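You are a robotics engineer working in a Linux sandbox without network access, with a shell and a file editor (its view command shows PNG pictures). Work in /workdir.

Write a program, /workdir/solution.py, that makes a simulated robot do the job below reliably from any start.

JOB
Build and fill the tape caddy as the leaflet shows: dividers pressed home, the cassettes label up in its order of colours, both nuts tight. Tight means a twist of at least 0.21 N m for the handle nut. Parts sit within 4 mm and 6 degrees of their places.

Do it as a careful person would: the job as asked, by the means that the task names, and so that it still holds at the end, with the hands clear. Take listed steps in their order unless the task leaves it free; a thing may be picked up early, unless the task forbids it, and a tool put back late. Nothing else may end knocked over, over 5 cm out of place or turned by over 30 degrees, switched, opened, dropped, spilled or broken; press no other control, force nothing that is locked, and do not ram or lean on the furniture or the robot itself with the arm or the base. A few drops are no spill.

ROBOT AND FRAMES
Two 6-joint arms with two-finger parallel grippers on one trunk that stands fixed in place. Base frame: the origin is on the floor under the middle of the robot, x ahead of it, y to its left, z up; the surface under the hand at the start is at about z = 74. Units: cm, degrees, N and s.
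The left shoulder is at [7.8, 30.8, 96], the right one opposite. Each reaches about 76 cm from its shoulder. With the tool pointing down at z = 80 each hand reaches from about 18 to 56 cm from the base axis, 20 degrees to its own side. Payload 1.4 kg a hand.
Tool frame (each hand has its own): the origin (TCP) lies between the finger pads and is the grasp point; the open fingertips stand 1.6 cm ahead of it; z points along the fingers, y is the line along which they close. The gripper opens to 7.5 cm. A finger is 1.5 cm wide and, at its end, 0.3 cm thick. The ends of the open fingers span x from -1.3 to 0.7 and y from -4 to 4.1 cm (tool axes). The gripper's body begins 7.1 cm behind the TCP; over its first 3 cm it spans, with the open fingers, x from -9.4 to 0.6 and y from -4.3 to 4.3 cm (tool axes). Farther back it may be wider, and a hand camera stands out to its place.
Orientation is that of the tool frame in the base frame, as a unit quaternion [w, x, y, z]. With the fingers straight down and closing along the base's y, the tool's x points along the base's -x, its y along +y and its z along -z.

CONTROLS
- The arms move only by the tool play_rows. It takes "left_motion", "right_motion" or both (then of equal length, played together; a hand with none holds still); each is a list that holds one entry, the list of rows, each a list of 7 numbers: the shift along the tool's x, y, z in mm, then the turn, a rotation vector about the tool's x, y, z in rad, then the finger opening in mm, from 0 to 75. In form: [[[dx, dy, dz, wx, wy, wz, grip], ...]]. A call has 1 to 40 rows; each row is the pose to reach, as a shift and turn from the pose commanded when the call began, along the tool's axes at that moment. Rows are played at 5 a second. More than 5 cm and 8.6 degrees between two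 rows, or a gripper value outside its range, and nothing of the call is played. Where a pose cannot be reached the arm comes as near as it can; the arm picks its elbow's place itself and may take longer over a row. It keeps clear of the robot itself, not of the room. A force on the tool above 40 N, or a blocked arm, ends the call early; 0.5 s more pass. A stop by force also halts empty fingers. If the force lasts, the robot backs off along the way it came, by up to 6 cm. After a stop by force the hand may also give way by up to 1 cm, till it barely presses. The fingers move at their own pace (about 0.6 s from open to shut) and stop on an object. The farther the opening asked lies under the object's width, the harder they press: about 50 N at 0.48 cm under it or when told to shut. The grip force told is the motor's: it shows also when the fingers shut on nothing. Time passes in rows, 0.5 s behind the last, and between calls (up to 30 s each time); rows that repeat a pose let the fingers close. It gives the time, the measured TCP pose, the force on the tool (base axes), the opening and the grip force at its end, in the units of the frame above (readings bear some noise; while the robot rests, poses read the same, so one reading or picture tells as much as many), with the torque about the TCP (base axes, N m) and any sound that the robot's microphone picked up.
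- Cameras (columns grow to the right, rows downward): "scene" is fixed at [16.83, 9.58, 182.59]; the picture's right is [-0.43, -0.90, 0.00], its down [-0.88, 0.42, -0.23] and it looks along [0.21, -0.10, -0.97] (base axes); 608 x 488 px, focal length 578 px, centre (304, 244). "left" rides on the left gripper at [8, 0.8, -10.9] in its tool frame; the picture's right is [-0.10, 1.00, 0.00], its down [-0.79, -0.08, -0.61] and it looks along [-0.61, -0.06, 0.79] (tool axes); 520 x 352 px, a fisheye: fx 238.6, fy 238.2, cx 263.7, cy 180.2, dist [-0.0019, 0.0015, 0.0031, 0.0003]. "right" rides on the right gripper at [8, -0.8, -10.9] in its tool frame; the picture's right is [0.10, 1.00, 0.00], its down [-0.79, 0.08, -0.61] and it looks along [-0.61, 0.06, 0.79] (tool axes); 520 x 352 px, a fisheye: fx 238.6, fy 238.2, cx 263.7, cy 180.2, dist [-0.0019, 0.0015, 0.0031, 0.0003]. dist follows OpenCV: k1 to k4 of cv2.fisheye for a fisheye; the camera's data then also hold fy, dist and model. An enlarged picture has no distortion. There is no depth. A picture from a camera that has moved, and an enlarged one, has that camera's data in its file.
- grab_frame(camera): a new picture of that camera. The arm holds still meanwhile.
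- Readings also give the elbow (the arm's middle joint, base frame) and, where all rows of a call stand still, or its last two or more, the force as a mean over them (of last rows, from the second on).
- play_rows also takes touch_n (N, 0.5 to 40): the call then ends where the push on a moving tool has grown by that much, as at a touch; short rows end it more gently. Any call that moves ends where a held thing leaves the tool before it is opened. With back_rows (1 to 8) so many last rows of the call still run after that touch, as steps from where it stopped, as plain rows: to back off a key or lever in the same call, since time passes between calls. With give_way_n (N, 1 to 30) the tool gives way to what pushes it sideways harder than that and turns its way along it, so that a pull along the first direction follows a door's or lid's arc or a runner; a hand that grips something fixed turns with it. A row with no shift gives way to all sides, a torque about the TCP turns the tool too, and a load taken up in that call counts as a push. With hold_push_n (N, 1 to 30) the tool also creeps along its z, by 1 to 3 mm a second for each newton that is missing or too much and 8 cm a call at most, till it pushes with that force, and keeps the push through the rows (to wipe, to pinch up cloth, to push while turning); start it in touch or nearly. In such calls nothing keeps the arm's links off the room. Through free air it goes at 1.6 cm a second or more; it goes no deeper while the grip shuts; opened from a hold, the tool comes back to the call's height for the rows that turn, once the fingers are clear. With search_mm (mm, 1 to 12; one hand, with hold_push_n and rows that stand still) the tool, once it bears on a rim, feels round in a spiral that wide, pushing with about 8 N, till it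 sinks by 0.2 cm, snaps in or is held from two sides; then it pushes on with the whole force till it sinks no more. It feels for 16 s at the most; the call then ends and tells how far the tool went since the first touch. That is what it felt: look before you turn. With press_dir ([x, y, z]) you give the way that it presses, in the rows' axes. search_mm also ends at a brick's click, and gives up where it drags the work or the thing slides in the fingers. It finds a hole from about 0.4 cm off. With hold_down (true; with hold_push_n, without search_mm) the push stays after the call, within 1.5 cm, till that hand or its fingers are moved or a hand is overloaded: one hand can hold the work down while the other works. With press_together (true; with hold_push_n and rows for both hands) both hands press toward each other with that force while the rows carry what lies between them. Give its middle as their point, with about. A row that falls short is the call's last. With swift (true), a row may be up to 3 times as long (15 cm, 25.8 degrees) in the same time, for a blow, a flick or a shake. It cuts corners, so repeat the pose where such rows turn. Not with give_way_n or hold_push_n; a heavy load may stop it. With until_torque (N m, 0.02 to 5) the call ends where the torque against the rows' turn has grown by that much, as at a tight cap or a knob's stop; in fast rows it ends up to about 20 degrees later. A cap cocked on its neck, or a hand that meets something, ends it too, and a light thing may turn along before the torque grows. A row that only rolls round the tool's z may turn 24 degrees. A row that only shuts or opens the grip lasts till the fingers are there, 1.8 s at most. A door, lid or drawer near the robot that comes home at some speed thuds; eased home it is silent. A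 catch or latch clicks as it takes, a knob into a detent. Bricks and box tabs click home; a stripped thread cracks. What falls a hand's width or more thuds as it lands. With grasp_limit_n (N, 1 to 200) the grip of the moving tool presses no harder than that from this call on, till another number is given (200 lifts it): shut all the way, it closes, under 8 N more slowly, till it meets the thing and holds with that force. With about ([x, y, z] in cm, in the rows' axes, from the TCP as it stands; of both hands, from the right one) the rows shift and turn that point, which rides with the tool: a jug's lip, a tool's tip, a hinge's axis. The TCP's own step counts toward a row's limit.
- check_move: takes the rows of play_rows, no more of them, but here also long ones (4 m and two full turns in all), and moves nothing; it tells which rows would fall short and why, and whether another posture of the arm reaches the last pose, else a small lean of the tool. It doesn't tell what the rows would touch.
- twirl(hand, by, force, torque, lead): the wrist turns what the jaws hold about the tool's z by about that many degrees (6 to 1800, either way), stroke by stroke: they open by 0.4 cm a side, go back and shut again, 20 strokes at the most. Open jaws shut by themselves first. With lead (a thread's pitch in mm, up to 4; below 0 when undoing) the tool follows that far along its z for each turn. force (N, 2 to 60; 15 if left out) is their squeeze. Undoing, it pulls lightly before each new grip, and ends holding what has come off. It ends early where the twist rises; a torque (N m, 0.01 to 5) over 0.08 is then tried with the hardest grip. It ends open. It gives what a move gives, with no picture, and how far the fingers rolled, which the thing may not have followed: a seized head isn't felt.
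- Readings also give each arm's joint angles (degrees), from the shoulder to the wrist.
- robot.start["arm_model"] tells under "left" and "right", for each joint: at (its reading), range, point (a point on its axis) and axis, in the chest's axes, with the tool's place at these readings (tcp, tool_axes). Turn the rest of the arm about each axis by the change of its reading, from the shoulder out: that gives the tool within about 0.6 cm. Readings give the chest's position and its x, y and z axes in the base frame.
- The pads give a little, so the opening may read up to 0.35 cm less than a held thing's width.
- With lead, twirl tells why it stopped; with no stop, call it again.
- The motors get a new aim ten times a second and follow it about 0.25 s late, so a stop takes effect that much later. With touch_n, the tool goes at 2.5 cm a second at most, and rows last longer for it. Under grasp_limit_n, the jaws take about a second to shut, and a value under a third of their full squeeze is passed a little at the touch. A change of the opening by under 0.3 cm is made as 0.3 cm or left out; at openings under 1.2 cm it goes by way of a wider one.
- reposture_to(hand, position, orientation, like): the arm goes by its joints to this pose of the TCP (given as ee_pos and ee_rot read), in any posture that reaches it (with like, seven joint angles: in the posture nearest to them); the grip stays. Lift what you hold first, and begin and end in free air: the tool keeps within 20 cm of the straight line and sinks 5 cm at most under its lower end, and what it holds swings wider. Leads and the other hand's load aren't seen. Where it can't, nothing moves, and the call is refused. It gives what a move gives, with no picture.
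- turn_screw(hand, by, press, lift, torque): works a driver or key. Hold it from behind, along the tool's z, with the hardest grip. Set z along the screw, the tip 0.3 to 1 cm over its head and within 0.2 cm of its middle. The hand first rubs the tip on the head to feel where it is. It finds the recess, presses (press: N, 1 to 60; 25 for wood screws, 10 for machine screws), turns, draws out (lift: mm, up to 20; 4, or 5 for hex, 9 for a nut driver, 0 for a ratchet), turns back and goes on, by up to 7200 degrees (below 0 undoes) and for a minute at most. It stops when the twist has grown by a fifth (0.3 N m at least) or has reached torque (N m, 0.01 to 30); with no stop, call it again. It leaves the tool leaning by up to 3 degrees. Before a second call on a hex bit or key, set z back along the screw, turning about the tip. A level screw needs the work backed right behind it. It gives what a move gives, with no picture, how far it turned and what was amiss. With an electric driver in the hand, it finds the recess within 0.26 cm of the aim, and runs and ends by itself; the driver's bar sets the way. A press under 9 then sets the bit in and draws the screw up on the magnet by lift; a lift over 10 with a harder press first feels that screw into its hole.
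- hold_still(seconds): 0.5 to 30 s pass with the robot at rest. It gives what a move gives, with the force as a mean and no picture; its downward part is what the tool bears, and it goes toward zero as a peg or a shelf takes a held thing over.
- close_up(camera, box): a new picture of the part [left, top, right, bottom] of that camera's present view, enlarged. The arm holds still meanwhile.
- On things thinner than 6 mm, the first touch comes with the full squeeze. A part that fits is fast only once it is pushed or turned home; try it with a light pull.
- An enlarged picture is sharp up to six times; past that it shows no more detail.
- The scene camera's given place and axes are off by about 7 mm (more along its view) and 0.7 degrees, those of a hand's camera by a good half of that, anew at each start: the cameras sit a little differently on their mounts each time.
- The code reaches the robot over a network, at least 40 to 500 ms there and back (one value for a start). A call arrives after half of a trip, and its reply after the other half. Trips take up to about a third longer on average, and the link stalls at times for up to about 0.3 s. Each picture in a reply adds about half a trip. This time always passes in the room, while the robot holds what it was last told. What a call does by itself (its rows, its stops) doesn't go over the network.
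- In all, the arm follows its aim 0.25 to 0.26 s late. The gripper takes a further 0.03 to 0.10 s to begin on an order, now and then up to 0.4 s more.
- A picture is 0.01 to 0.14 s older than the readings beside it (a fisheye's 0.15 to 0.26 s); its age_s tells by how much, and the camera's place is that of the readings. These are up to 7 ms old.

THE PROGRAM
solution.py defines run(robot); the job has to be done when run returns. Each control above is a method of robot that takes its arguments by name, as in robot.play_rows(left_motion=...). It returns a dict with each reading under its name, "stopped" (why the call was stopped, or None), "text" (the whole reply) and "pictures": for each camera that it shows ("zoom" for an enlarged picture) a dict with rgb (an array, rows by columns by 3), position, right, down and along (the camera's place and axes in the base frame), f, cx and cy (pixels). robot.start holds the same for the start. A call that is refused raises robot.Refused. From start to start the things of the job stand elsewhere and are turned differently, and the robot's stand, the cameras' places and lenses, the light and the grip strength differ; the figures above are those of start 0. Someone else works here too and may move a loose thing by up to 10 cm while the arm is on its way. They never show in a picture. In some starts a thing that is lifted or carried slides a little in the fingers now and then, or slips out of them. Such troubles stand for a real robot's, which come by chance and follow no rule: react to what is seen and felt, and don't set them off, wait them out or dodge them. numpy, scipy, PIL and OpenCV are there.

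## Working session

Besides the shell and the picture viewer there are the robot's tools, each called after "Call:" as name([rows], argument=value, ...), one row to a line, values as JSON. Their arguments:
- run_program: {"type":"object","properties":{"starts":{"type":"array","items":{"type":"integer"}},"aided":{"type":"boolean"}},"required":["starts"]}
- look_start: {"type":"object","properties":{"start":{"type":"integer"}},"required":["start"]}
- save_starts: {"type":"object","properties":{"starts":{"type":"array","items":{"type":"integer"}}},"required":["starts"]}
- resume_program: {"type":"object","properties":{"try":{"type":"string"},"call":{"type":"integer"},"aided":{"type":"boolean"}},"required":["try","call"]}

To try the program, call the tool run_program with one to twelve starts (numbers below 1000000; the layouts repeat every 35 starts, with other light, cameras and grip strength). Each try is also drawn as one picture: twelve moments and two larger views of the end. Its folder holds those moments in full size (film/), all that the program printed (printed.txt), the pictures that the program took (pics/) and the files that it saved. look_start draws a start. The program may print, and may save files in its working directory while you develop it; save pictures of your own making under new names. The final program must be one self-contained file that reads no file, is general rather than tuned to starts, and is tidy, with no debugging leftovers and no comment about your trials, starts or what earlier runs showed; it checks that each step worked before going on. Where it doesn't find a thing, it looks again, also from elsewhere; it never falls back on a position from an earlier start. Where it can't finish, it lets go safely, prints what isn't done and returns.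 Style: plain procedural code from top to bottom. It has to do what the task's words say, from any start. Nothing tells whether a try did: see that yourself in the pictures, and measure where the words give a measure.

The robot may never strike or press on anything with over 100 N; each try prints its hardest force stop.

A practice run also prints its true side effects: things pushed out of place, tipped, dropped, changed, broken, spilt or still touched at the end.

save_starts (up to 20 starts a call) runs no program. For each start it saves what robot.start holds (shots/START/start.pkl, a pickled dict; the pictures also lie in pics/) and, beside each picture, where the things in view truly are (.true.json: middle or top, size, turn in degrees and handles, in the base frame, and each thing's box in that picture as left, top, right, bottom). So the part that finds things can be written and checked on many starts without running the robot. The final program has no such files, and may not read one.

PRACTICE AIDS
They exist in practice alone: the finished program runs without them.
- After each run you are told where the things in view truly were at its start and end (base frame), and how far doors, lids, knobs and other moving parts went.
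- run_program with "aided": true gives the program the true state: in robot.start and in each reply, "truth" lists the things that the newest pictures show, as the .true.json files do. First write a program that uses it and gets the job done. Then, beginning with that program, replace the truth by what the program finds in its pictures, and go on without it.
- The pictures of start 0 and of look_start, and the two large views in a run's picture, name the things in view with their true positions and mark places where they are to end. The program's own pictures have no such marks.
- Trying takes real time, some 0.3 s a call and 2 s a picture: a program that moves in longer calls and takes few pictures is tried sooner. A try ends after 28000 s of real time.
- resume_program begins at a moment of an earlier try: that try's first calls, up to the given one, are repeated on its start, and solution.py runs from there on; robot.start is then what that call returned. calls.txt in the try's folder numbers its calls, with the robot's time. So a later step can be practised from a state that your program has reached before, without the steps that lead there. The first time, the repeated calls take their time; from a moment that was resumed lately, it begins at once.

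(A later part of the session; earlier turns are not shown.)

```bash
cd /workdir && wc -l src/*.py | tail -30 && cat src/look.py
```

```text
    18 src/exp11.py
     9 src/exp12.py
    23 src/exp13.py
    14 src/exp14.py
     1 src/exp15.py
     7 src/exp16.py
     8 src/exp17.py
    31 src/exp2.py
    25 src/exp3.py
    18 src/exp4.py
     5 src/exp5.py
     8 src/exp6.py
    15 src/exp7.py
    17 src/exp8.py
    35 src/exp9.py
   267 src/find.py
   236 src/fit.py
    31 src/goal.py
   208 src/job.py
   166 src/kin.py
   298 src/look.py
   315 src/move.py
   149 src/parts.py
   215 src/plan.py
    97 src/screw.py
   110 src/shapes.py
   154 src/state.py
   209 src/survey.py
   126 src/track.py
  3583 total


# ---------------------------------------------------------------- looking

def log(*words):
    pass


def keep(*words):
    pass


def dump(*words):
    pass


def checkpoint(*words):
    pass


def adopt(pic, camera):
    """Tie a new picture to the filter; a hand camera's place tells that arm's joint readings."""
    if camera in HANDS:
        note_joints(camera, inverse(camera, camera_pose(pic) @ inv(ARM[camera]["mount"]))[0])
    return dict(pic, camera=camera)


def surroundings(pic, without=()):
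    """All known solids near a picture's field of view, in the camera's frame."""
    view = inv(where(pic["camera"] + " camera"))
    pic["up"] = view[:3, 2]
    solids = [pair for hand in HANDS for pair in arm_solids(hand, hand != pic["camera"])]
    for name, thing in THING.items():
        if name not in without:
            solids += spread_out(thing["shape"], where(name))
    h, w = pic["rgb"].shape[:2]
    corners = rays(pic, np.array([[0, 0], [w, 0], [0, h], [w, h]], float))
    axis = unit(corners.mean(0))
    opening = np.arccos((corners @ axis).min())
    near = []
    for T, s in solids:
        T = view @ T
        dist = np.linalg.norm(T[:3, 3])
        if dist < s["reach"] or np.arccos(T[:3, 3] @ axis / dist) < opening + np.arcsin(s["reach"] / dist) + 0.1:
            near.append((T, s))
    return near


def picture_noise(name, T):
    """What one picture cannot tell about a thing's pose: mostly its distance, and more so for a small thing."""
    size = 2 * THING[name]["shape"][0]["reach"]
    sight = inv(T)[:3, 3]
    cov = variances(0.008, 0.03 + 1.2 / size)
    cov[:3, :3] += np.outer(sight, sight) * (0.015 / size) ** 2
    return cov


def riders(name):
    return [n for n in THING if PARENT[n] == name]


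def fit_thing(pic, name, extra=None):
    """Match a thing in a picture near where the filter expects it, without yet believing the result.
    With extra uncertainty, what rides on the thing is matched along with it."""
    T0, H, cov = relative(pic["camera"] + " camera", name)
    cov, family = cov + picture_noise(name, T0), [] if extra is None else riders(name)
    before, others = cov if extra is None else cov + extra, surroundings(pic, [name] + family)
    shape = THING[name]["shape"] + [dict(s, T=T) for n in family for T, s in spread_out(THING[n]["shape"], VALUE[n])]
    T, after, share, count = match(pic, T0, before, lambda T, step: edge_samples(pic, T, shape, others, step))
    change = offset(T0, T)
    return dict(H=H, before=before, after=after, change=change, share=share, count=count, extra=extra,
                surprise=change @ np.linalg.solve(cov, change))


def believe(fit):
    update_filter(fit["H"], fit["before"], fit["change"], fit["after"])


def corners_of(name):
    thing = THING[name]
    signs = np.array(np.meshgrid([-1, 1], [-1, 1], [-1, 1])).reshape(3, -1).T
    return apply(where(name), np.vstack([apply(T, signs * half) for T, half in thing["blocks"]]))


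def snapshot(camera, points=None, border=8):
    """A new picture: the camera's whole view, or an enlarged one of the part that holds the points."""
    robot = LINK["robot"]
    if points is not None:
        lens = ARM[camera]["lens"] if camera in HANDS else ROOM["lens"]
        h, w = lens["rgb"].shape[:2]
        P = apply(inv(where(camera + " camera")), points)
        uv = project(lens, P[P[:, 2] > 1])
        if len(uv):
            low, high = np.clip(uv.min(0) - border, 0, [w, h]), np.clip(uv.max(0) + border, 0, [w, h])
            middle, half = (low + high) / 2, np.maximum((high - low) / 2, w / 13)
            frame_box = np.clip(np.r_[middle - half, middle + half], 0, [w, h, w, h]).astype(int)
            if (high - low).min() > 4 and half.max() < (150 if camera in HANDS else 280):
                return adopt(robot.close_up(camera=camera, box=frame_box.tolist())["pictures"]["zoom"], camera)
    return adopt(robot.grab_frame(camera=camera)["pictures"][camera], camera)


FINGER_OUTER = [(0.6, y, z) for y, z in ((4.18, 0.6), (4.29, 0), (4.43, -0.8),
                                         (4.69, -1.6), (5.11, -2.6), (5.94, -4.6))]
FINGER_INNER = [(x, 3.75, z) for x, z in ((-4.33, -3.8), (-3.72, -3), (-3.07, -2), (-2.44, -1), (-1.85, 0))]
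FINGER_TIP = [(0.6, 3.86, 1.54), (0.6, 3.88, 1.54)]


def calibrate_mount(hand, pics):
    """Find where the camera sits from the open fingers' outline in the mean of several pictures."""
    pic = {key: pics[0][key] for key in ("f", "fy", "cx", "cy", "dist")}
    pic["rgb"] = np.mean([p["rgb"] for p in pics], 0)
    X, tangent, edge = [], [], []
    for s in (-1, 1):
        for chain in (FINGER_OUTER, FINGER_INNER, FINGER_TIP):
            for a, b in zip(np.array(chain) * [1, s, 1], np.array(chain[1:]) * [1, s, 1]):
                X += [a + (b - a) * k for k in (0.17, 0.5, 0.83)]
                tangent += [s * unit(b - a)] * 3
                edge += [len(edge)] * 3

    def sample(T, _):
        P = apply(T, X)
        along = unit(project(pic, apply(T, np.array(X) + 0.01 * np.array(tangent))) - project(pic, P))
        return dict(X=np.array(X), across=along[:, ::-1] * [1, -1], change=np.full((len(X), 3), 3 ** -0.5),
                    known=np.ones(len(X), bool), edge=np.array(edge), dist=np.linalg.norm(P, axis=1))

    T0, H, cov = relative(hand + " camera", hand)
    cov = cov + variances(0.04, 0.6)
    T, after, share, _ = match(pic, T0, cov, sample)
    log("mount", hand, share, T[:3, 3], T0[:3, 3])
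    if share > 0.6:
        update_filter(H, cov, offset(T0, T), after)
    return share > 0.6


def share_seen(hand, C, points, hidden=()):
    """The share of the points that the hand's camera would see from the pose C."""
    mount, held = VALUE[hand + " camera"], ARM[hand]["held"]
    own = spread_out(hand_shape(round(ARM[hand]["grip"] / 10 if held is None else ARM[hand]["gap"], 1)), inv(mount))
    own += spread_out(THING[held]["shape"][:1], inv(mount) @ VALUE[held]) if held else []
    solids = arm_solids(other(hand)) + [pair for name, thing in THING.items() if name not in (*hidden, held)
                                        for pair in spread_out(thing["shape"][:1], where(name))]
    P = apply(inv(C), points)
    seen = in_view(ARM[hand]["lens"], project(ARM[hand]["lens"], P), 12) & (cast(0 * UP, unit(P), own)[1] < 0)
    return np.mean(seen & (cast(C[:3, 3], unit(points - C[:3, 3]), solids)[0] > np.linalg.norm(P, axis=1) - 0.4))


def find_view(hand, points, distances, liking=None, hidden=(), slopes=(28, 85)):
    """A posture from which the hand's camera sees the points well, or None. liking(sight) adds a cost."""
    rng, n = RANDOM, 5000
    target = (points.min(0) + points.max(0)) / 2
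    az, slope = rng.uniform(0, 2 * np.pi, n), rng.uniform(*slopes, n) * DEG
    sight = -np.column_stack([np.cos(slope) * np.cos(az), np.cos(slope) * np.sin(az), np.sin(slope)])
    right = unit(np.cross(sight, rng.standard_normal((n, 3))))
    aim = Rotation.from_rotvec(np.column_stack([rng.uniform(-24, -8, n), rng.uniform(-10, 10, n), np.zeros(n)]) * DEG)
    C = pose(np.stack([right, np.cross(sight, right), sight], -1) @ aim.as_matrix(),
             target - sight * rng.uniform(*distances, (n, 1)))
    q, room = solve(hand, C @ inv(VALUE[hand + " camera"]))
    cost = travel(ARM[hand]["joints"], q) / 60 + (liking(sight) if liking else 0) + 0.1 * np.maximum(12 - room, 0)
    order = np.flatnonzero(room > 4)
    order = order[np.argsort(cost[order])][:400]
    order = order[posture_gap(hand, q[order], obstacles()) > 2.5] if len(order) else order
    best = (np.inf, None)
    for k in order[:50]:
        if cost[k] > best[0]:
            break
        seen = share_seen(hand, C[k], points, hidden)
        if cost[k] + 6 * (1 - seen) < best[0] and seen > 0.3:
            best = (cost[k] + 6 * (1 - seen), q[k])
    return best[1]


def take_view(hand, points, distances, **options):
    """Bring a hand's camera to where it sees the points; the other arm makes way if need be. Tells whether it did."""
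    for retry in (False, True):
        if not retry or park(other(hand)):
            q = find_view(hand, points, distances, **options)
            if q is not None and reach(hand, q):
                return True
    return False


# Where on an end face its mark lies, and two places beside the mark.
MARKED = dict(divider=(DOWEL, 1.0, 2.55), upright=(DOWEL, 1.0, 2.55), cassette=(2.7, 3.9, 4.7))


def read_ends(pic, name):
    """Find which face of a divider or an upright has the dowel holes, and make that its bottom, or which face of
    a cassette has the label, and make that its top. A clearer view overrules an earlier one."""
    kind = THING[name]["kind"]
    if kind not in MARKED or PARENT[name] == "base":
        return
    T, solids, labelled = relative(pic["camera"] + " camera", name)[0], surroundings(pic, [name]), kind == "cassette"
    for side in (-1, 1):
        P = apply(T, [[(dx, s * y + dy, side * SIZE[kind][2] / 2) for dx in (-0.1, 0, 0.1) for dy in (-0.1, 0, 0.1)]
                      for y in MARKED[kind] for s in (-1, 1)])
        dist, uv = np.linalg.norm(P, axis=-1), project(pic, P)
        facing = -side * unit(P[0, 4]) @ T[:3, 2]
        seen = in_view(pic, uv[:, 4], 4) & (cast(0 * UP, unit(P[:, 4]), solids)[0] > dist[:, 4] - 0.3)
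        if facing < 0.5 or facing * pic["f"] / dist.mean() < 10:
            continue
        rgb = pick_pixels(smooth(pic, 0.8), uv).mean(1)
        light = 1 / (rgb.min(1) + 10) if labelled else rgb.sum(1)
        ratios = [2 * light[k] / (light[k + 2] + light[k + 4]) for k in (0, 1) if seen[k::2].all()]
        marked = bool(ratios) and max(ratios) < 0.75
        plain = bool(ratios) and min(ratios) > 0.92
        if plain and labelled:
            plain = likeness(pick_pixels(tones(pic), uv[seen]), name).mean() > 0.3
        clarity = facing * len(ratios) * (1.5 if marked else plain)
        log("holes", name, side, facing, np.array(ratios), marked, plain, THING[name].get("oriented"))
        if clarity > THING[name].get("oriented", 0.7):
            if marked == ((side > 0) != labelled):
                log("FLIP", name)
                turn_block(name, FLIP)
            THING[name]["oriented"] = min(clarity, 1.4)
            return


def read_nut(pic, name):
    """Turn a nut's pose over if the picture shows its collar on the other side."""
    plain = fit_thing(pic, name)
    if PARENT[name] != "base" and plain["share"] < 0.75 and plain["count"] > 35:
        shares = []
        for _ in range(2):
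            shares.append(fit_thing(pic, name, slack(name, 0.4, 4))["share"])
            turn_block(name, FLIP)
        log("nut sides", name, np.array(shares))
        if shares[1] > max(shares[0] + 0.15, 0.65):
            log("FLIP", name)
            turn_block(name, FLIP)


def slack(name, cm, degrees):
    """The covariance, in its own axes, with which a thing may have slid in the fingers or on the table."""
    if PARENT[name] not in HANDS:
        return level_cov(where(name), cm, degrees)
    A = adjoint(inv(VALUE[name]))
    return A @ variances([cm, 0.02 * cm, cm], [0.1 * degrees, degrees, 0.1 * degrees]) @ A.T


def vanished(pic, name):
    """Whether the bare table shows where a thing should be."""
    P = apply(relative(pic["camera"] + " camera", name)[0], skin(THING[name]["kind"])[0])
    P = P + 0.25 * (P.mean(0) - P)
    uv, depth = project(pic, P), cast(0 * UP, unit(P), surroundings(pic, [name]))[0]
    seen = (P[:, 2] > 2) & in_view(pic, uv, 4) & (depth > np.linalg.norm(P, axis=1))
    return seen.mean() > 0.4 and np.mean(likeness(pick_pixels(tones(pic), uv[seen]), "table") > 0.5) > 0.4


def track(pic, name):
    """Update a thing from a picture, searching wider if it isn't quite where it was expected.
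    Gives True if it was found, False if it is not there and None if the picture can't tell."""
    fit = near = fit_thing(pic, name)
    good = 0.68 if name in FIXTURES else 0.78
    if fit["count"] < 12:
        return False if vanished(pic, name) else None
    for cm, degrees in ((0.4, 4), (1.3, 12)):
        strained = fit["surprise"] > 30 and fit["extra"] is None
        if (fit["share"] < good or strained) and PARENT[name] != "base":
            wider = fit_thing(pic, name, slack(name, cm, degrees))
            gain = (wider["share"] - 0.3) * wider["count"] - (fit["share"] - 0.3) * fit["count"]
            if wider["share"] > 0.6 and wider["count"] > 15 and gain > (-1 if strained else 5 + 0.1 * fit["count"]):
                fit = wider
    log("track", pic["camera"], name, "share", fit["share"], fit["count"], "surprise", fit["surprise"],
        fit["change"] * [1, 1, 1, 57, 57, 57], "" if fit["extra"] is None else "WIDE")
    jumped = fit["extra"] is not None and fit["surprise"] > 150
    plain = fit["count"] > 27 and (pic["camera"] in HANDS or THING[name].get("in sight"))
    if name in FIXTURES and (jumped or plain and fit["share"] < 0.55):
        return False
    if fit["share"] < 0.5:
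        return False if plain and fit["share"] < 0.4 or vanished(pic, name) else None
    if pic["camera"] == "scene":
        THING[name]["in sight"] = True
    if name in FIXTURES and fit["surprise"] < 20 and near["surprise"] < 30 and near["share"] > 0.5:
        fit = near
    if fit["extra"] is not None:
        loosen(name, fit["extra"])
    believe(fit)
    return True


def look(camera, names, points=None, border=10, neighbours=False, ends=False):
    """Take a picture of the things and update them, and if asked all others in it. Gives track's verdicts."""
    pic = snapshot(camera, np.vstack([corners_of(name) for name in names]) if points is None else points, border)
    dump(pic, names)
    for name in names:
        if ends and THING[name]["kind"] == "nut":
            read_nut(pic, name)
    verdicts = {name: track(pic, name) for name in names}
    view = inv(where(camera + " camera"))
    for name in [n for n in THING if neighbours and n not in names and n != "leaflet"]:
        P = apply(view, where(name)[:3, 3])
        if P[2] > 3 and np.linalg.norm(P) < 42 and in_view(pic, project(pic, P), 5):
            verdicts[name] = track(pic, name)
    for name in verdicts:
        if ends and verdicts[name]:
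            read_ends(pic, name)
    keep(pic, list(verdicts))
    return verdicts
```

```bash
cd /workdir && cat src/fit.py
```

```text
# ---------------------------------------------------------------- fitting a part to the base

def lower_corners(name):
    corners = corners_of(name)
    return corners[np.argsort(corners[:, 2])[:4]]


def doubt(name):
    """The standard error, sideways, of a held part's lower corners against the base."""
    T, _, cov = relative("base", name)
    J = [T[:2, :3] @ np.c_[np.eye(3), -np.cross(np.eye(3), p)] for p in apply(inv(where(name)), lower_corners(name))]
    return max(np.linalg.eigvalsh(j @ cov @ j.T).max() for j in J) ** 0.5


def tool_for(name, seat, height=0.0):
    """The tool's pose that holds a part so high over its seat."""
    return up(height) @ where("base") @ seat @ inv(VALUE[name])


def height_over(name, seat):
    return relative("base", name)[0][2, 3] - seat[2, 3] + bent(PARENT[name])


def watch(name, seat):
    """Bring the free hand's camera to where it sees a held part from the side. Tells whether it got there."""
    hand, points = PARENT[name], corners_of(name)
    own = unit((points.mean(0) - where(hand + " camera")[:3, 3]) * [1, 1, 0])
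    ARM[hand]["claims"] = [solve_exactly(hand, tool_for(name, seat, h)) for h in (0, 3)]
    ARM[other(hand)]["grip"] = 75.0
    q = find_view(other(hand), points, (20, 34), lambda sight: 3 * (sight @ own) ** 2, [name], (15, 60))
    there = q is not None and go(other(hand), q)
    ARM[hand]["claims"] = []
    return there


def sight_in(name, seat, cameras):
    """Measure where a part stands against the base. Tells whether the base is still in its place."""
    beside = [n for n in riders("base") if kind_of(n) == "divider" and 1 < abs(VALUE[n][0, 3] - seat[0, 3]) < 4]
    for camera in cameras:
        points = np.vstack([corners_of(name), lower_corners(name) - 2.0 * UP])
        if look(camera, ["base"], points, 200 if camera in HANDS else 90)["base"] is False and not in_place("base"):
            return False
        look(camera, ["base", *beside, name], points, 20 if camera in HANDS else 40)
        log("sighted", camera, "doubt %.3f" % doubt(name), offset(seat, relative("base", name)[0]) * [1, 1, 1, 57, 57, 57])
    return True


def bear_down(hand, point, forces, depth):
    """Push a point of the tool straight down, harder and harder, till something snaps or gives way by depth.
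    Tells whether it did either."""
    top, rest, snaps = apply(where(hand), point)[2] + bent(hand), ARM[hand]["joints"], ROOM["snaps"]
    for force in forces:
        reply = push(hand, rest, point, force)
        sunk = top - apply(where(hand), point)[2] - bent(hand)
        done = ROOM["snaps"] > snaps or sunk > depth
        log("push", force, sunk, ARM[hand]["force"], reply.get("heard"))
        if done or reply["stopped"] or ARM[hand]["force"][2] > 31:
            break
    relax(hand)
    return done


def press_top(hand, name, most):
    """Press on the middle of a part's top with the shut fingertips, which hover over it."""
    set_grip(hand, 0, grasp_limit_n=20)
    R = where(hand)[:3, :3]
    tip = np.array([-np.clip(4 * R[2, 0], -0.55, 0.55), 0, 1.6])
    top = where(name)[:3, 3] * [1, 1, 0] + corners_of(name)[:, 2].max() * UP
    T = pose(R, top - R @ tip)
    if workable(hand, T, PICK_PATH[:1], name, 0.0):
        nudge(hand, up(0.7) @ T)
        settle(hand, up(0.7) @ T, tip[None], 0.1)
        free = feel(hand)
        for _ in range(8):
            sink(hand, 0.25, 0.2, T)
            if touching(hand, free):
                bear_down(hand, tip, range(6, most, 4), 1.2)
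                break
        rise(hand, 2.5)
    set_grip(hand, 4)


def astray(pic, name, seat):
    """Match a part in its seat and as if caught on what it has to pass. Gives the best match's share of edges and
    how far that lies from the seat, as a share of what is allowed, or None if the picture can't tell."""
    caught = [(RAIL / 2, 0.083), (RAIL / 2, -0.083)] if kind_of(name) == "cassette" else [(1.1, 0)]
    fits = []
    for z, lean in caught + [(0, 0)]:
        set_block(name, up(z) @ seat @ pose(rot([lean, 0, 0]), 0 * UP), variances([0.1, 0.25, 0.2], [2, 2, 1]), "base")
        fit = fit_thing(pic, name)
        miss = offset(seat, moved(VALUE[name], fit["change"])) / [0.4, 0.55, 0.35, 3.2 * DEG, 5.5 * DEG, 5.5 * DEG]
        fits.append((fit["share"] - 0.03 * (z > 0), np.abs(miss).max()))
    log("inspected", name, pic["camera"], np.array(fits).ravel(), fit["count"], miss)
    if vanished(pic, name) or fit["count"] > 27 and max(fits)[0] < 0.4:
        return 0.0, np.inf
    if fit["count"] < 12 or max(fits)[0] < 0.55:
        return None
    set_block(name, seat, variances([0.08, 0.1, 0.05], [0.5, 2, 1]), "base")
    track(pic, name)
    keep(pic, [name])
    return max(fits)


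def inspect(name, seat, hand):
    """Look from the side whether a part sits on its seat. If it doesn't, it counts as loose again."""
    sights, good, bad, length = [], 0, 0, where(name)[:3, np.argmax(SIZE[kind_of(name)][:2])]
    for camera, distances in ((hand, (16, 28)), (other(hand), (18, 34)), (hand, (22, 36)), (other(hand), (24, 40))):
        if abs(good - bad) < 2 and take_view(camera, corners_of(name), distances, hidden=[name], slopes=(25, 55),
                                             liking=lambda sight: unlike(sights)(sight) + 5 * (sight @ length) ** 2):
            sights.append(sight_line(camera, where(name)[:3, 3]))
            if look(camera, ["base"], corners_of(name), 200)["base"] is False and not in_place("base"):
                relocate("base")
                continue
            seen = astray(snapshot(camera, corners_of(name), 20), name, seat)
            if seen:
                good += (seen[1] < 1) * (2 if seen[0] > 0.85 and seen[1] < 0.6 else 1)
                bad += seen[1] >= 1
    if bad > good:
        attach(name, None)
        loosen(name, variances(0.3, 4))
    return bad <= good


def finish(name, seat, snaps):
    """Press a divider home, let go of the part and check it. Tells whether it sits as it should."""
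    hand, kind = PARENT[name], THING[name]["kind"]
    if kind == "divider" and ROOM["snaps"] == snaps:
        bear_down(hand, VALUE[name][:3, 3], range(8, 32, 4), 0.7)
    play_left = variances([0.08, 0.08, 0.2], [1, 1, 30 if kind in ROUND else 0.8])
    let_go(name, "base", seat, play_left / 12 if ROOM["snaps"] > snaps else play_left)
    for _ in range(3):
        if kind == "divider" and ROOM["snaps"] == snaps and sight_in(name, seat, [hand]):
            press_top(hand, name, 48)
    log("FITTED", name, ROOM["snaps"] - snaps, offset(seat, VALUE[name]) * [10, 10, 10, 57, 57, 57])
    return kind == "nut" or kind == "divider" and ROOM["snaps"] > snaps or inspect(name, seat, hand)


def line_up(name, seat, height, off, tolerance):
    """Hold a part so high over its seat and so far off its line."""
    hand, T = PARENT[name], shift(off) @ tool_for(name, seat, height)
    if holding(name):
        settle(hand, T, apply(inv(where(hand)), lower_corners(name)), tolerance)


def lower(name, seat, gate, floor, off):
    """Lower a held part past the height of a gate, at first so far off its line, till it is down to the floor
    or something stops it or pushes it aside. Tells whether it got all the way."""
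    hand, kind = PARENT[name], THING[name]["kind"]
    free, leeway = feel(hand), 0.27 if kind == "cassette" and not floor else 0.45
    for _ in range(36):
        height, aside = height_over(name, seat), offset(seat, relative("base", name)[0])[:2]
        if not holding(name) or height < floor - 0.12:
            break
        if height > 0.3 and np.linalg.norm(aside) > leeway + np.linalg.norm(off):
            log("ASIDE", aside)
            return False
        if touching(hand, free):
            if height < 0.4 or kind == "cassette" or not bear_down(hand, VALUE[name][:3, 3], (5, 10), 0.3):
                break
            continue
        guided = height < gate - 0.5
        depth = np.clip(height - max(floor, 1.5), 0.3, 1.3) if guided else 0.28
        sink(hand, depth, 0.3, shift(off * (not guided)) @ tool_for(name, seat))
        log("sink", lag(hand), ARM[hand]["force"], offset(seat, relative("base", name)[0]) * [10, 10, 10, 57, 57, 57])
    return holding(name) and height_over(name, seat) < floor + dict(cassette=0.25, nut=0.3).get(kind, 0.45)


def pass_gate(name, seat, gate, floor, ways):
    """Bring a held part down past the height at which it could catch on something; where it does, measure again
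    and try a little to each side, in two ways. Tells whether it got down to the floor."""
    hand, (a, b) = PARENT[name], 0.15 * np.array(ways)
    for attempt, off in enumerate([0 * a, 0 * a, a, -a, 0 * a, b, -b]):
        if not holding(name) or lag(hand) > 1 and height_over(name, seat) > gate + 1.3:
            return False
        if not off.any():
            if not sight_in(name, seat, [hand, "scene"]):
                return False
            if (attempt or doubt(name) > 0.03) and watch(name, seat) and not sight_in(name, seat, [other(hand)]):
                return False
        off = where("base")[:3, :2] @ off
        line_up(name, seat, gate + 0.35, off, 0.06)
        if lower(name, seat, gate, floor, off):
            return True
        if not holding(name) or height_over(name, seat) > gate + 1.3:
            return False
        log("BLOCKED", name, height_over(name, seat))
        sink(hand, min(height_over(name, seat) - gate - 0.55, 0) - max(lag(hand), 0.2))
        loosen("base", slack("base", 0.05, 0.15))
        if holding(name) and check_hold(name) and np.abs(offset(seat, relative("base", name)[0])[3:]).max() > 0.4:
            return False
    return False


def fit(name, seat):
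    """Lower a held part into its seat, given in the base's frame, and let go. Tells whether it went home."""
    hand, kind, snaps = PARENT[name], THING[name]["kind"], ROOM["snaps"]
    beside = kind == "cassette" and abs(seat[0, 3] - MIDDLE) > 2.5 * PITCH
    aside = where("base")[:3, 0] * np.sign(MIDDLE - seat[0, 3]) * beside
    q = solve_exactly(hand, shift(1.2 * aside) @ tool_for(name, seat, HOVER[kind]))
    there = approach(hand, q, [solve_exactly(hand, tool_for(name, seat))])
    if not (check_hold(name) and there and sight_in(name, seat, [hand])):
        return False
    path = fitting_path(kind, where("base") @ seat)
    if not workable(hand, tool_for(name, seat), path, name, opening_for(kind, THING[name]["width"])):
        log("not workable")
        return False
    line_up(name, seat, HOVER[kind], aside, 0.25)
    nudge(hand, shift(0.35 * aside) @ tool_for(name, seat, ENTRY[kind] + 0.55), 0.8)
    gates = [(ENTRY[kind], 0, [(0, 1), (1, 0)])]
    if kind == "cassette":
        gates = [(ENTRY[kind], RAIL + 0.6, [(1, 0), (2, 0)]), (RAIL, 0, [(0, 1), (0, 2)])]
    if all(pass_gate(name, seat, *gate) for gate in gates):
        return finish(name, seat, snaps)
    rise(hand, max(HOVER[kind] - height_over(name, seat), 1.5))
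    check_hold(name)
    return False


def orient(name):
    """Look at a part's end faces till it is known which one has the dowel holes or the label."""
    kind, sights = THING[name]["kind"], []
    for k in range(8):
        if name not in THING or THING[name].get("oriented") or ROOM["moved"]:
            break
        T = where(name)
        hand = nearer_hand(T[:3, 3]) if k % 4 < 3 else other(nearer_hand(T[:3, 3]))
        side = np.sign(T[2, 2] if abs(T[2, 2]) > 0.7 else (-1) ** k * T[:3, 2] @ (ARM[hand]["foot"] - T[:3, 3]))
        face = apply(T, [(0, s * y, side * SIZE[kind][2] / 2) for y in MARKED[kind] for s in (-1, 1)])
        if take_view(hand, face, (16, 32), hidden=[name], slopes=(20, 88),
                     liking=lambda s: 15 * np.maximum(0.68 + side * s @ T[:3, 2], 0) + 0.3 * unlike(sights)(s)):
            sights.append(sight_line(hand, T[:3, 3]))
            if check_things(hand, [name], border=90, neighbours=True) and not THING[name].get("oriented"):
                check_things(hand, [name], border=15)
    return name in THING and "oriented" in THING[name] and not ROOM["moved"]
```

```bash
cd /workdir && cat src/act.py
```

```text
# ---------------------------------------------------------------- picking up and putting down

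SQUEEZE = dict(divider=200, upright=200, handle=200, cassette=20, nut=30, bottle=12, base=30)
STIFFNESS = np.array([4.0, 3.6, 3.6, 0.23, 0.25, 0.2]) / DEG


def feel(hand):
    """What the arm reads now, to be compared with later readings."""
    return np.clip(ARM[hand]["force"][2], -3, 3) / 2, min(lag(hand), 0.4)


def touching(hand, free=(0.0, 0.0), more=0.0):
    """Whether the tool bears on something, by a force beyond what the joints' friction shows in free air."""
    least = max(3.5, 3 * np.median(ARM[hand]["unrest"])) + more
    return ARM[hand]["force"][2] > free[0] + least and lag(hand) > free[1] + 0.05 or lag(hand) > free[1] + 0.9


def levers(hand, q, point):
    """The joints' torques, in N m, for each newton along x, y and z at a point given in the tool frame."""
    T, points, axes = forward(hand, q)
    return np.cross(axes, (apply(T, point) - points) / 100)


def bent(hand):
    """How far the load bends the arm upward, which its motors don't read."""
    lever = levers(hand, ARM[hand]["joints"], 0 * UP)[:, 2]
    return 100 * lever @ (VALUE[hand + " sag"] * lever) * max(ARM[hand]["force"][2] - 1.5, 0)


def push(hand, rest, point, force):
    """Command the soft joints beyond a posture so that a point of the tool pushes straight down with a force."""
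    low, high = ARM[hand]["range"].T + np.array([[0.02], [-0.02]])
    T = forward(hand, np.clip(rest - force * levers(hand, rest, point)[:, 2] / STIFFNESS, low, high))[0]
    return play(hand, line(ARM[hand]["command"], T, 0.4, 2 * DEG) + [T])


def relax(hand):
    """Take the command back to where the arm is, till it hardly presses."""
    for _ in range(4):
        T = forward(hand, ARM[hand]["joints"])[0]
        if np.linalg.norm(ARM[hand]["force"]) < 4 and np.abs(offset(T, ARM[hand]["command"])[3:]).max() < DEG:
            break
        play(hand, line(ARM[hand]["command"], T, 0.5) + [T])


def settle(hand, goal, points, tolerance):
    """Correct the tool's pose till points that ride with it are this near to their places."""
    for _ in range(7):
        miss = np.linalg.norm((apply(where(hand), points) - apply(goal, points)) * [1, 1, 0.3], axis=1).max()
        if miss < tolerance or np.linalg.norm(ARM[hand]["force"]) > 14:
            break
        nudge(hand, goal, gain=1.0 if miss > 0.3 else 0.75)
        tolerance *= 1.12
    log("settled", _, miss, ARM[hand]["force"])


def sink(hand, depth, step=0.5, aim=None):
    """Move the command straight down, whatever the tool meets, and sideways halfway to over the pose aimed at."""
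    T, command = where(hand), ARM[hand]["command"]
    over = T if aim is None else moved(T, 0.5 * offset(T, up(T[2, 3] - aim[2, 3]) @ aim))
    goal = command @ inv(reading_for(hand, T)) @ reading_for(hand, up(-depth) @ over)
    return play(hand, line(command, goal, step) + [goal])


def workable(hand, T, path, name, opening):
    """Whether the arm can follow a path without the gripper or the arm touching other things."""
    there = np.array(path) @ T
    q, room = solve(hand, there)
    balls = [place_balls(there, hand_balls(hand, round(opening, 1))), arm_balls(hand, q)[..., :5, :]]
    return room.min() > 0.3 and clearance(np.concatenate(balls, -2), obstacles([name])).min() > 0.03


def hover_height(hand, T, least):
    """The lowest height over a tool pose at which the hand is in free air, or the freest within reach."""
    heights = least + np.arange(0, 7, 0.75)
    room = solve(hand, up(heights) @ T)[1]
    gap = clearance(place_balls(up(heights) @ T, carried_balls(hand)), obstacles(), 1.5)
    return heights[np.argmax(np.where(np.minimum.accumulate(room) > 0.5, gap, -9))]


def forget(name):
    """A thing isn't where it was thought to be: from now on its place is unknown."""
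    log("LOST", name)
    LAST_SEEN[name] = THING[name].get("fell from", where(name))[:3, 3] * [1, 1, 0] + TABLE * UP
    if PARENT[name] in HANDS:
        ARM[PARENT[name]].update(held=None, grip=75.0)
    PARENT[name] = None
    ROOM["moved"].add(name)
    del THING[name]


def in_place(name):
    """Ask the scene camera whether the base or the rack still stands where it did, and note it if not."""
    if look("scene", [name], border=40)[name] is False or not THING[name].get("in sight"):
        log("SHIFTED", name)
        ROOM["moved"].add(name)
    return name not in ROOM["moved"]


def check_things(camera, names, **options):
    """Look, and forget the parts that are gone. Tells whether all things are still where they were."""
    gone = [name for name, verdict in look(camera, names, ends=True, **options).items()
            if verdict is False and PARENT[name] in (None, "rack")]
    shifted = [name for name in FIXTURES if any(name in (n, PARENT[n]) for n in gone) and not in_place(name)]
    lost = [name for name in gone if name not in FIXTURES and PARENT[name] not in shifted
            and (name in names or PARENT[name] is None)]
    for name in lost:
        forget(name)
    return not (lost or shifted)


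def check_table():
    """Whether all that is loose on the table still is where it was."""
    loose = [name for name in THING if PARENT[name] is None and name != "leaflet"]
    for name in loose:
        loosen(name, slack(name, 0.02, 0.1))
    return check_things("scene", loose)


def approach(hand, goal, also):
    """Go to a posture, but stop short of it to see whether anything was moved meanwhile."""
    return reach(hand, goal, also, 12) and check_table() and reach(hand, goal, also)


def check_hold(name):
    """Look how a part lies in the fingers now. Tells whether it is still there."""
    if not holding(name):
        forget(name)
        return False
    loosen(name, slack(name, 0.04, 0.5))
    look(PARENT[name], [name], ends=True)
    return True


def over_base(name):
    return box_gap(where(name)[:3, 3] * [1, 1, 0] + (TABLE + 1) * UP, where("base"), np.array([16.6, 6.6, 2])) < 0


def close_in(name, hand, G, opening):
    """Bring the tool down to the pose G in a thing's frame, checking on the way that the thing is still there.
    Tells whether it got there."""
    a = ARM[hand]
    a["grip"] = 10 * opening
    tips = np.array([(0, s * a["grip"] / 20, 1.5) for s in (-1, 1)])
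    for short in (12, 0):
        T = where(name) @ G
        height = hover_height(hand, T, 2.0)
        if not reach(hand, solve_exactly(hand, up(height) @ T), [solve_exactly(hand, T)], short):
            return False
        loosen(name, slack(name, 0.03, 0.3))
        if short and not check_table() or not check_things(hand, [name], neighbours=True, border=120 if short else 30):
            return False
        if np.abs(offset(T, where(name) @ G) / [1, 1, 1, 0.2, 0.2, 0.2]).max() > 1.2:
            return False
        if not workable(hand, where(name) @ G, PICK_PATH, name, a["grip"] / 10):
            log("not workable")
            return False
    settle(hand, up(height) @ where(name) @ G, tips, 0.2)
    for level in np.linspace(height, 0, int(height / 1.3) + 2)[1:]:
        nudge(hand, up(level) @ where(name) @ G)
        if touching(hand, more=3):
            log("BLOCKED on pick", level, lag(hand), a["force"])
            rise(hand, height)
            return False
    look(hand, [name])
    settle(hand, where(name) @ G, tips, 0.13)
    return True


def grip(name, hand, G, width, opening):
    """Shut the fingers on a thing. Tells whether they hold it."""
    if not close_in(name, hand, G, opening):
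        return False
    set_grip(hand, 0, grasp_limit_n=SQUEEZE[kind_of(name)])
    log("gripped", name, ARM[hand]["gap"], width)
    if width - 0.4 < ARM[hand]["gap"] < width + 0.25:
        return True
    set_grip(hand, opening)
    loosen(name, slack(name, 0.4, 6))
    rise(hand, hover_height(hand, where(hand), 2.0))
    return False


def pick(name, hand, start, G, width):
    """Grip a part and lift it. Tells whether that worked."""
    kind = THING[name]["kind"]
    turn_block(name, pose((inv(where(name)) @ start)[:3, :3], 0 * UP) if kind in ROUND else np.eye(4))
    if not grip(name, hand, G, width, opening_for(kind, width)):
        return False
    take_hold(name, hand, width)
    rise(hand, HOVER[kind] + 0.5 if kind == "cassette" or over_base(name) else 3.5)
    return check_hold(name)


def take_hold(name, hand, width):
    """Tell the filter that the fingers have shut on a part, which lies flat and centred between them."""
    attach(name, hand)
    ARM[hand]["held"], THING[name]["width"] = name, width
    T = VALUE[name]
    A = adjoint(inv(T))
    loosen(name, A @ variances([0.03, 0.3, 0.03], [3, 0.6, 3]) @ A.T)
    axis = T[:3, np.argmax(np.abs(T[1, :3]))]
    T = pose(rot(np.cross(axis * np.sign(axis[1]), [0, 1, 0])), 0 * UP) @ T
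    observe(hand, name, shift([0, -T[1, 3], 0]) @ T, A @ variances([5, 0.04, 5], [0.4, 30, 0.4]) @ A.T)


def let_go(name, parent, rest, noise):
    """Open the fingers; the part then rests at about this pose in its new parent's frame. Lifts the hand clear."""
    hand = PARENT[name]
    relax(hand)
    attach(name, parent)
    loosen(name, variances(0.1, 1.5))
    observe(parent, name, rest, noise)
    ARM[hand]["held"] = None
    set_grip(hand, opening_for(THING[name]["kind"], THING[name]["width"]))
    rise(hand, hover_height(hand, where(hand), 3.0) + 0.5)


def put(name, goal):
    """Set a held part down on the table. Tells whether that worked."""
    hand = PARENT[name]
    T = goal @ inv(VALUE[name])
    height = hover_height(hand, T, 2.5)
    there = approach(hand, solve_exactly(hand, up(height) @ T), [solve_exactly(hand, T)])
    if not check_hold(name) or not there:
        return False
    T = goal @ inv(VALUE[name])
    if not workable(hand, T, PICK_PATH, name, opening_for(THING[name]["kind"], THING[name]["width"])):
        log("not workable")
        return False
    nudge(hand, up(0.55) @ T, 1.0)
    settle(hand, up(0.55) @ T, apply(VALUE[name], part_balls(THING[name]["kind"])[::5, :3]), 0.25)
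    free = feel(hand)
    for _ in range(7):
        sink(hand, 0.22, 0.15)
        log("put", where(name)[2, 3] - goal[2, 3], lag(hand), ARM[hand]["force"])
        if touching(hand, free) or where(name)[2, 3] < goal[2, 3] - 0.12:
            break
    let_go(name, None, goal, level_cov(goal, 5, 30))
    return check_things(hand, [name], border=30)
```

```bash
cd /workdir && cat src/job.py
```

```text
# ---------------------------------------------------------------- the job

PATIENCE = 7200.0


def refresh():
    """Check that all loose things still are where they were, and find those that aren't."""
    if not any(ARM[hand]["held"] for hand in HANDS):
        check_table()
    for name in sorted(ROOM["moved"], key=lambda name: (name not in FIXTURES, name)):
        if name in FIXTURES:
            relocate(name)
        else:
            search([name])
    ROOM["moved"].clear()


def loose_parts():
    return [name for name in THING if PARENT[name] is None and name not in FIXTURES]


def caddy_space(height):
    """The box that the caddy fills once it is built up to this height, with a margin."""
    return where("base") @ shift([MIDDLE, 0, height / 2]), np.array([ROD + 2.0, 6.4, height / 2 + 0.8])


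def set_aside(name, in_front=0.0):
    """Move a part, held or not, to a free place on the table, leaving so much room in front of the base.
    Tells whether that worked."""
    middle, half = caddy_space(ROD_TOP)
    spaces = [(middle, half), (shift(-in_front * AHEAD) @ middle, half)]
    for attempt in range(4):
        if name not in THING:
            return False
        poses = table_poses(THING[name]["kind"], obstacles([name]) + spaces, 4 + 3 * attempt)
        steady = min([toll for _, toll, _, _ in poses], default=0) + 0.07 * (1 + attempt)
        goals = [T for T, toll, _, _ in poses if toll < steady]
        steps = plan_transfer(name, goals, PICK_PATH, spots=0, whim=0.25 * attempt) if goals else []
        log("ASIDE PLAN", name, [(s[0], float(s[3]), s[4][:3, 3].round(1).tolist()) for s in steps])
        if steps and (holding(name) or pick(name, *steps[0][:4])) and put(name, steps[0][4]):
            return True
        refresh()
    return False


def clear_way(name, x):
    """Set aside a loose part that keeps the hands from this part or from its seat, or else draw the part closer.
    Tells whether anything was moved."""
    ends = np.array([where(name)[:3, 3], apply(where("base"), [x, 0, PLATE])])
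    near = sorted((n for n in loose_parts() if n != name), key=lambda n: box_gap(ends, *blocks_of(n)[0]).min())
    for group in [[n] for n in near[:4]] + [near[:3], near]:
        if plan_fitting(name, x, without=group) and any(set_aside(n) for n in group):
            return True
    return name in THING and not can_pick(name, obstacles([name])) and hook(name)


def draw_base(limit=np.inf):
    """Draw the base closer, a few cm at a time and keeping it square, while the hands hardly reach its high seats
    or it stands farther ahead than the limit."""
    def cost(T):
        return strain(T) + 8 * max(T[0, 3] - limit, 0) + (T[0, 0] / 0.07) ** 2

    for _ in range(12):
        T, fixed = where("base"), obstacles(["base", *riders("base"), *loose_parts()])
        if not strain(T) and T[0, 3] < limit + 0.5:
            break
        pulls = [(x, across, along) for x in RODS for across in (0, 2.5, 4.5) for along in (0, 3, -3)]
        gain, pull = max([(cost(T) - cost(base_motion(*pull) @ T), pull) for pull in pulls
                          if stays_clear("base", base_motion(*pull), fixed)], default=(0, None))
        if gain < 1:
            break
        ahead = [name for name in loose_parts() if not stays_clear("base", base_motion(*pull), blocks_of(name))]
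        if not (any(set_aside(name, 8) for name in ahead) if ahead else drag_base(*pull)) and not ROOM["moved"]:
            break
        refresh()


def make_room(names, height):
    """Move those of the parts away that the caddy would shut in once it is built up to this height."""
    for name in names:
        for attempt in range(7):
            if name not in loose_parts() or can_pick(name, obstacles([name]) + [caddy_space(height)]):
                break
            log("SHUT IN", name)
            if can_pick(name, obstacles([name])) and set_aside(name):
                break
            if not hook(name) and not ROOM["moved"] and attempt:
                x, y, _ = where(name)[:3, 3] - where("base")[:3, 3]
                if not (0 < x < 17 and abs(y) < 20) or PARENT.get("handle") == "base":
                    break
                draw_base(where("base")[0, 3] - 4)
            refresh()


def install(name, x, insist):
    """Bring a part to its seat at x along the base, with as many regrasps as it takes, and if it is a nut,
    tighten it. Tells whether that is done."""
    setbacks = misfits = 0
    while setbacks < 10 and ROOM["clock"] < PATIENCE:
        refresh()
        if name not in THING and not search([name]):
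            return False
        if PARENT[name] != "base":
            if THING[name]["kind"] in MARKED and not orient(name):
                setbacks += 1 if ROOM["moved"] else 4
                continue
            steps = plan_fitting(name, x, whim=0.25 * setbacks)
            log("PLAN", name, 0.0, [(s[0], float(s[3]), s[4][:3, 3].round(1).tolist()) for s in steps])
            if not steps:
                if not (set_aside(name) if holding(name) else insist and clear_way(name, x)):
                    return False
                setbacks += 1
                continue
            seat = inv(where("base")) @ steps[-1][4]
            if not holding(name) and not pick(name, *steps[0][:4]):
                log("SETBACK pick")
                setbacks += 1
                continue
            if len(steps) > 1:
                setbacks += 0.3 if put(name, steps[0][4]) else 1
                continue
            if not fit(name, seat):
                log("SETBACK fit")
                setbacks, misfits = setbacks + 1, misfits + (not ROOM["moved"])
                if misfits == 2 and holding(name) and set_aside(name):
                    THING[name].pop("oriented", None)
                misfits %= 2
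                continue
        if name not in NUTS or tighten(name, 0.1 * setbacks):
            return True
        setbacks += 1
    return False


def do_step(names, seats):
    """Fit like parts to their seats, each to one that is near it. Gives the names of those left over."""
    tries, seats = {name: [] for name in names}, list(seats)

    def trouble(name, x):
        miss = np.sum((relative("base", name)[0][:2, 3] - [x, 0]) ** 2) if name in THING else 1e4
        return 1e6 * miss if name in riders("base") else miss + 1e4 * tries[name].count(x)

    while tries:
        names = list(tries)
        cost = np.array([[trouble(name, x) for x in seats] for name in names])
        failures, _, name, x = min((len(tries[names[i]]), cost[i, k], names[i], seats[k])
                                   for i, k in zip(*linear_sum_assignment(cost)))
        if failures == 3:
            break
        if install(name, x, failures > 0):
            del tries[name]
            seats.remove(x)
            log("DONE", name)
        else:
            log("FAILED", name)
            tries[name].append(x)
            if holding(name) and not set_aside(name):
                break
        checkpoint()
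    return list(tries)


def steps_for(order):
    """The leaflet's steps: the parts, their seats along the base and the height that the caddy then has."""
    return [(DIVIDERS, SEATS_AT["divider"], PLATE + 3.8), (UPRIGHTS, RODS, PLATE + 10.5),
            *[([colour], [x], PLATE + 10.5) for colour, x in zip(order, SEATS_AT["cassette"])],
            (["handle"], [MIDDLE], PLATE + 12.1), (NUTS, RODS, ROD_TOP), (["bottle"], [RECESS], ROD_TOP)]


def clear_hands():
    """Put down whatever is still in a hand and take both arms out of the way."""
    for hand in HANDS:
        name = ARM[hand]["held"]
        with suppress(LINK["robot"].Refused, LookupError):
            if holding(name):
                set_aside(name)
        with suppress(LINK["robot"].Refused):
            free = feel(hand)
            for _ in range(80):
                if holding(name) and not touching(hand, free):
                    sink(hand, 0.5)
            if ARM[hand]["held"]:
                let_go(name, None, where(name), variances(1.0, 10))
    for hand in HANDS * 2:
        with suppress(LINK["robot"].Refused):
            park(hand)


def run(robot):
    LINK["robot"] = robot
    start_filter(robot.start)
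    undone = DIVIDERS + UPRIGHTS + list(COLOURS) + ["handle"] + NUTS + ["bottle"]
    try:
        order = survey()
        for names, seats, height in steps_for(order) if order else []:
            if "handle" in undone:
                draw_base()
            make_room([name for name in undone if name not in names], height)
            left = do_step(names, seats)
            undone = [name for name in undone if name in left or name not in names]
            if left:
                break
    except (robot.Refused, LookupError) as trouble:
        print("Stopped early:", trouble)
    clear_hands()
    print("Not done: " + ", ".join(undone) if undone else "The caddy is built and filled.")
```

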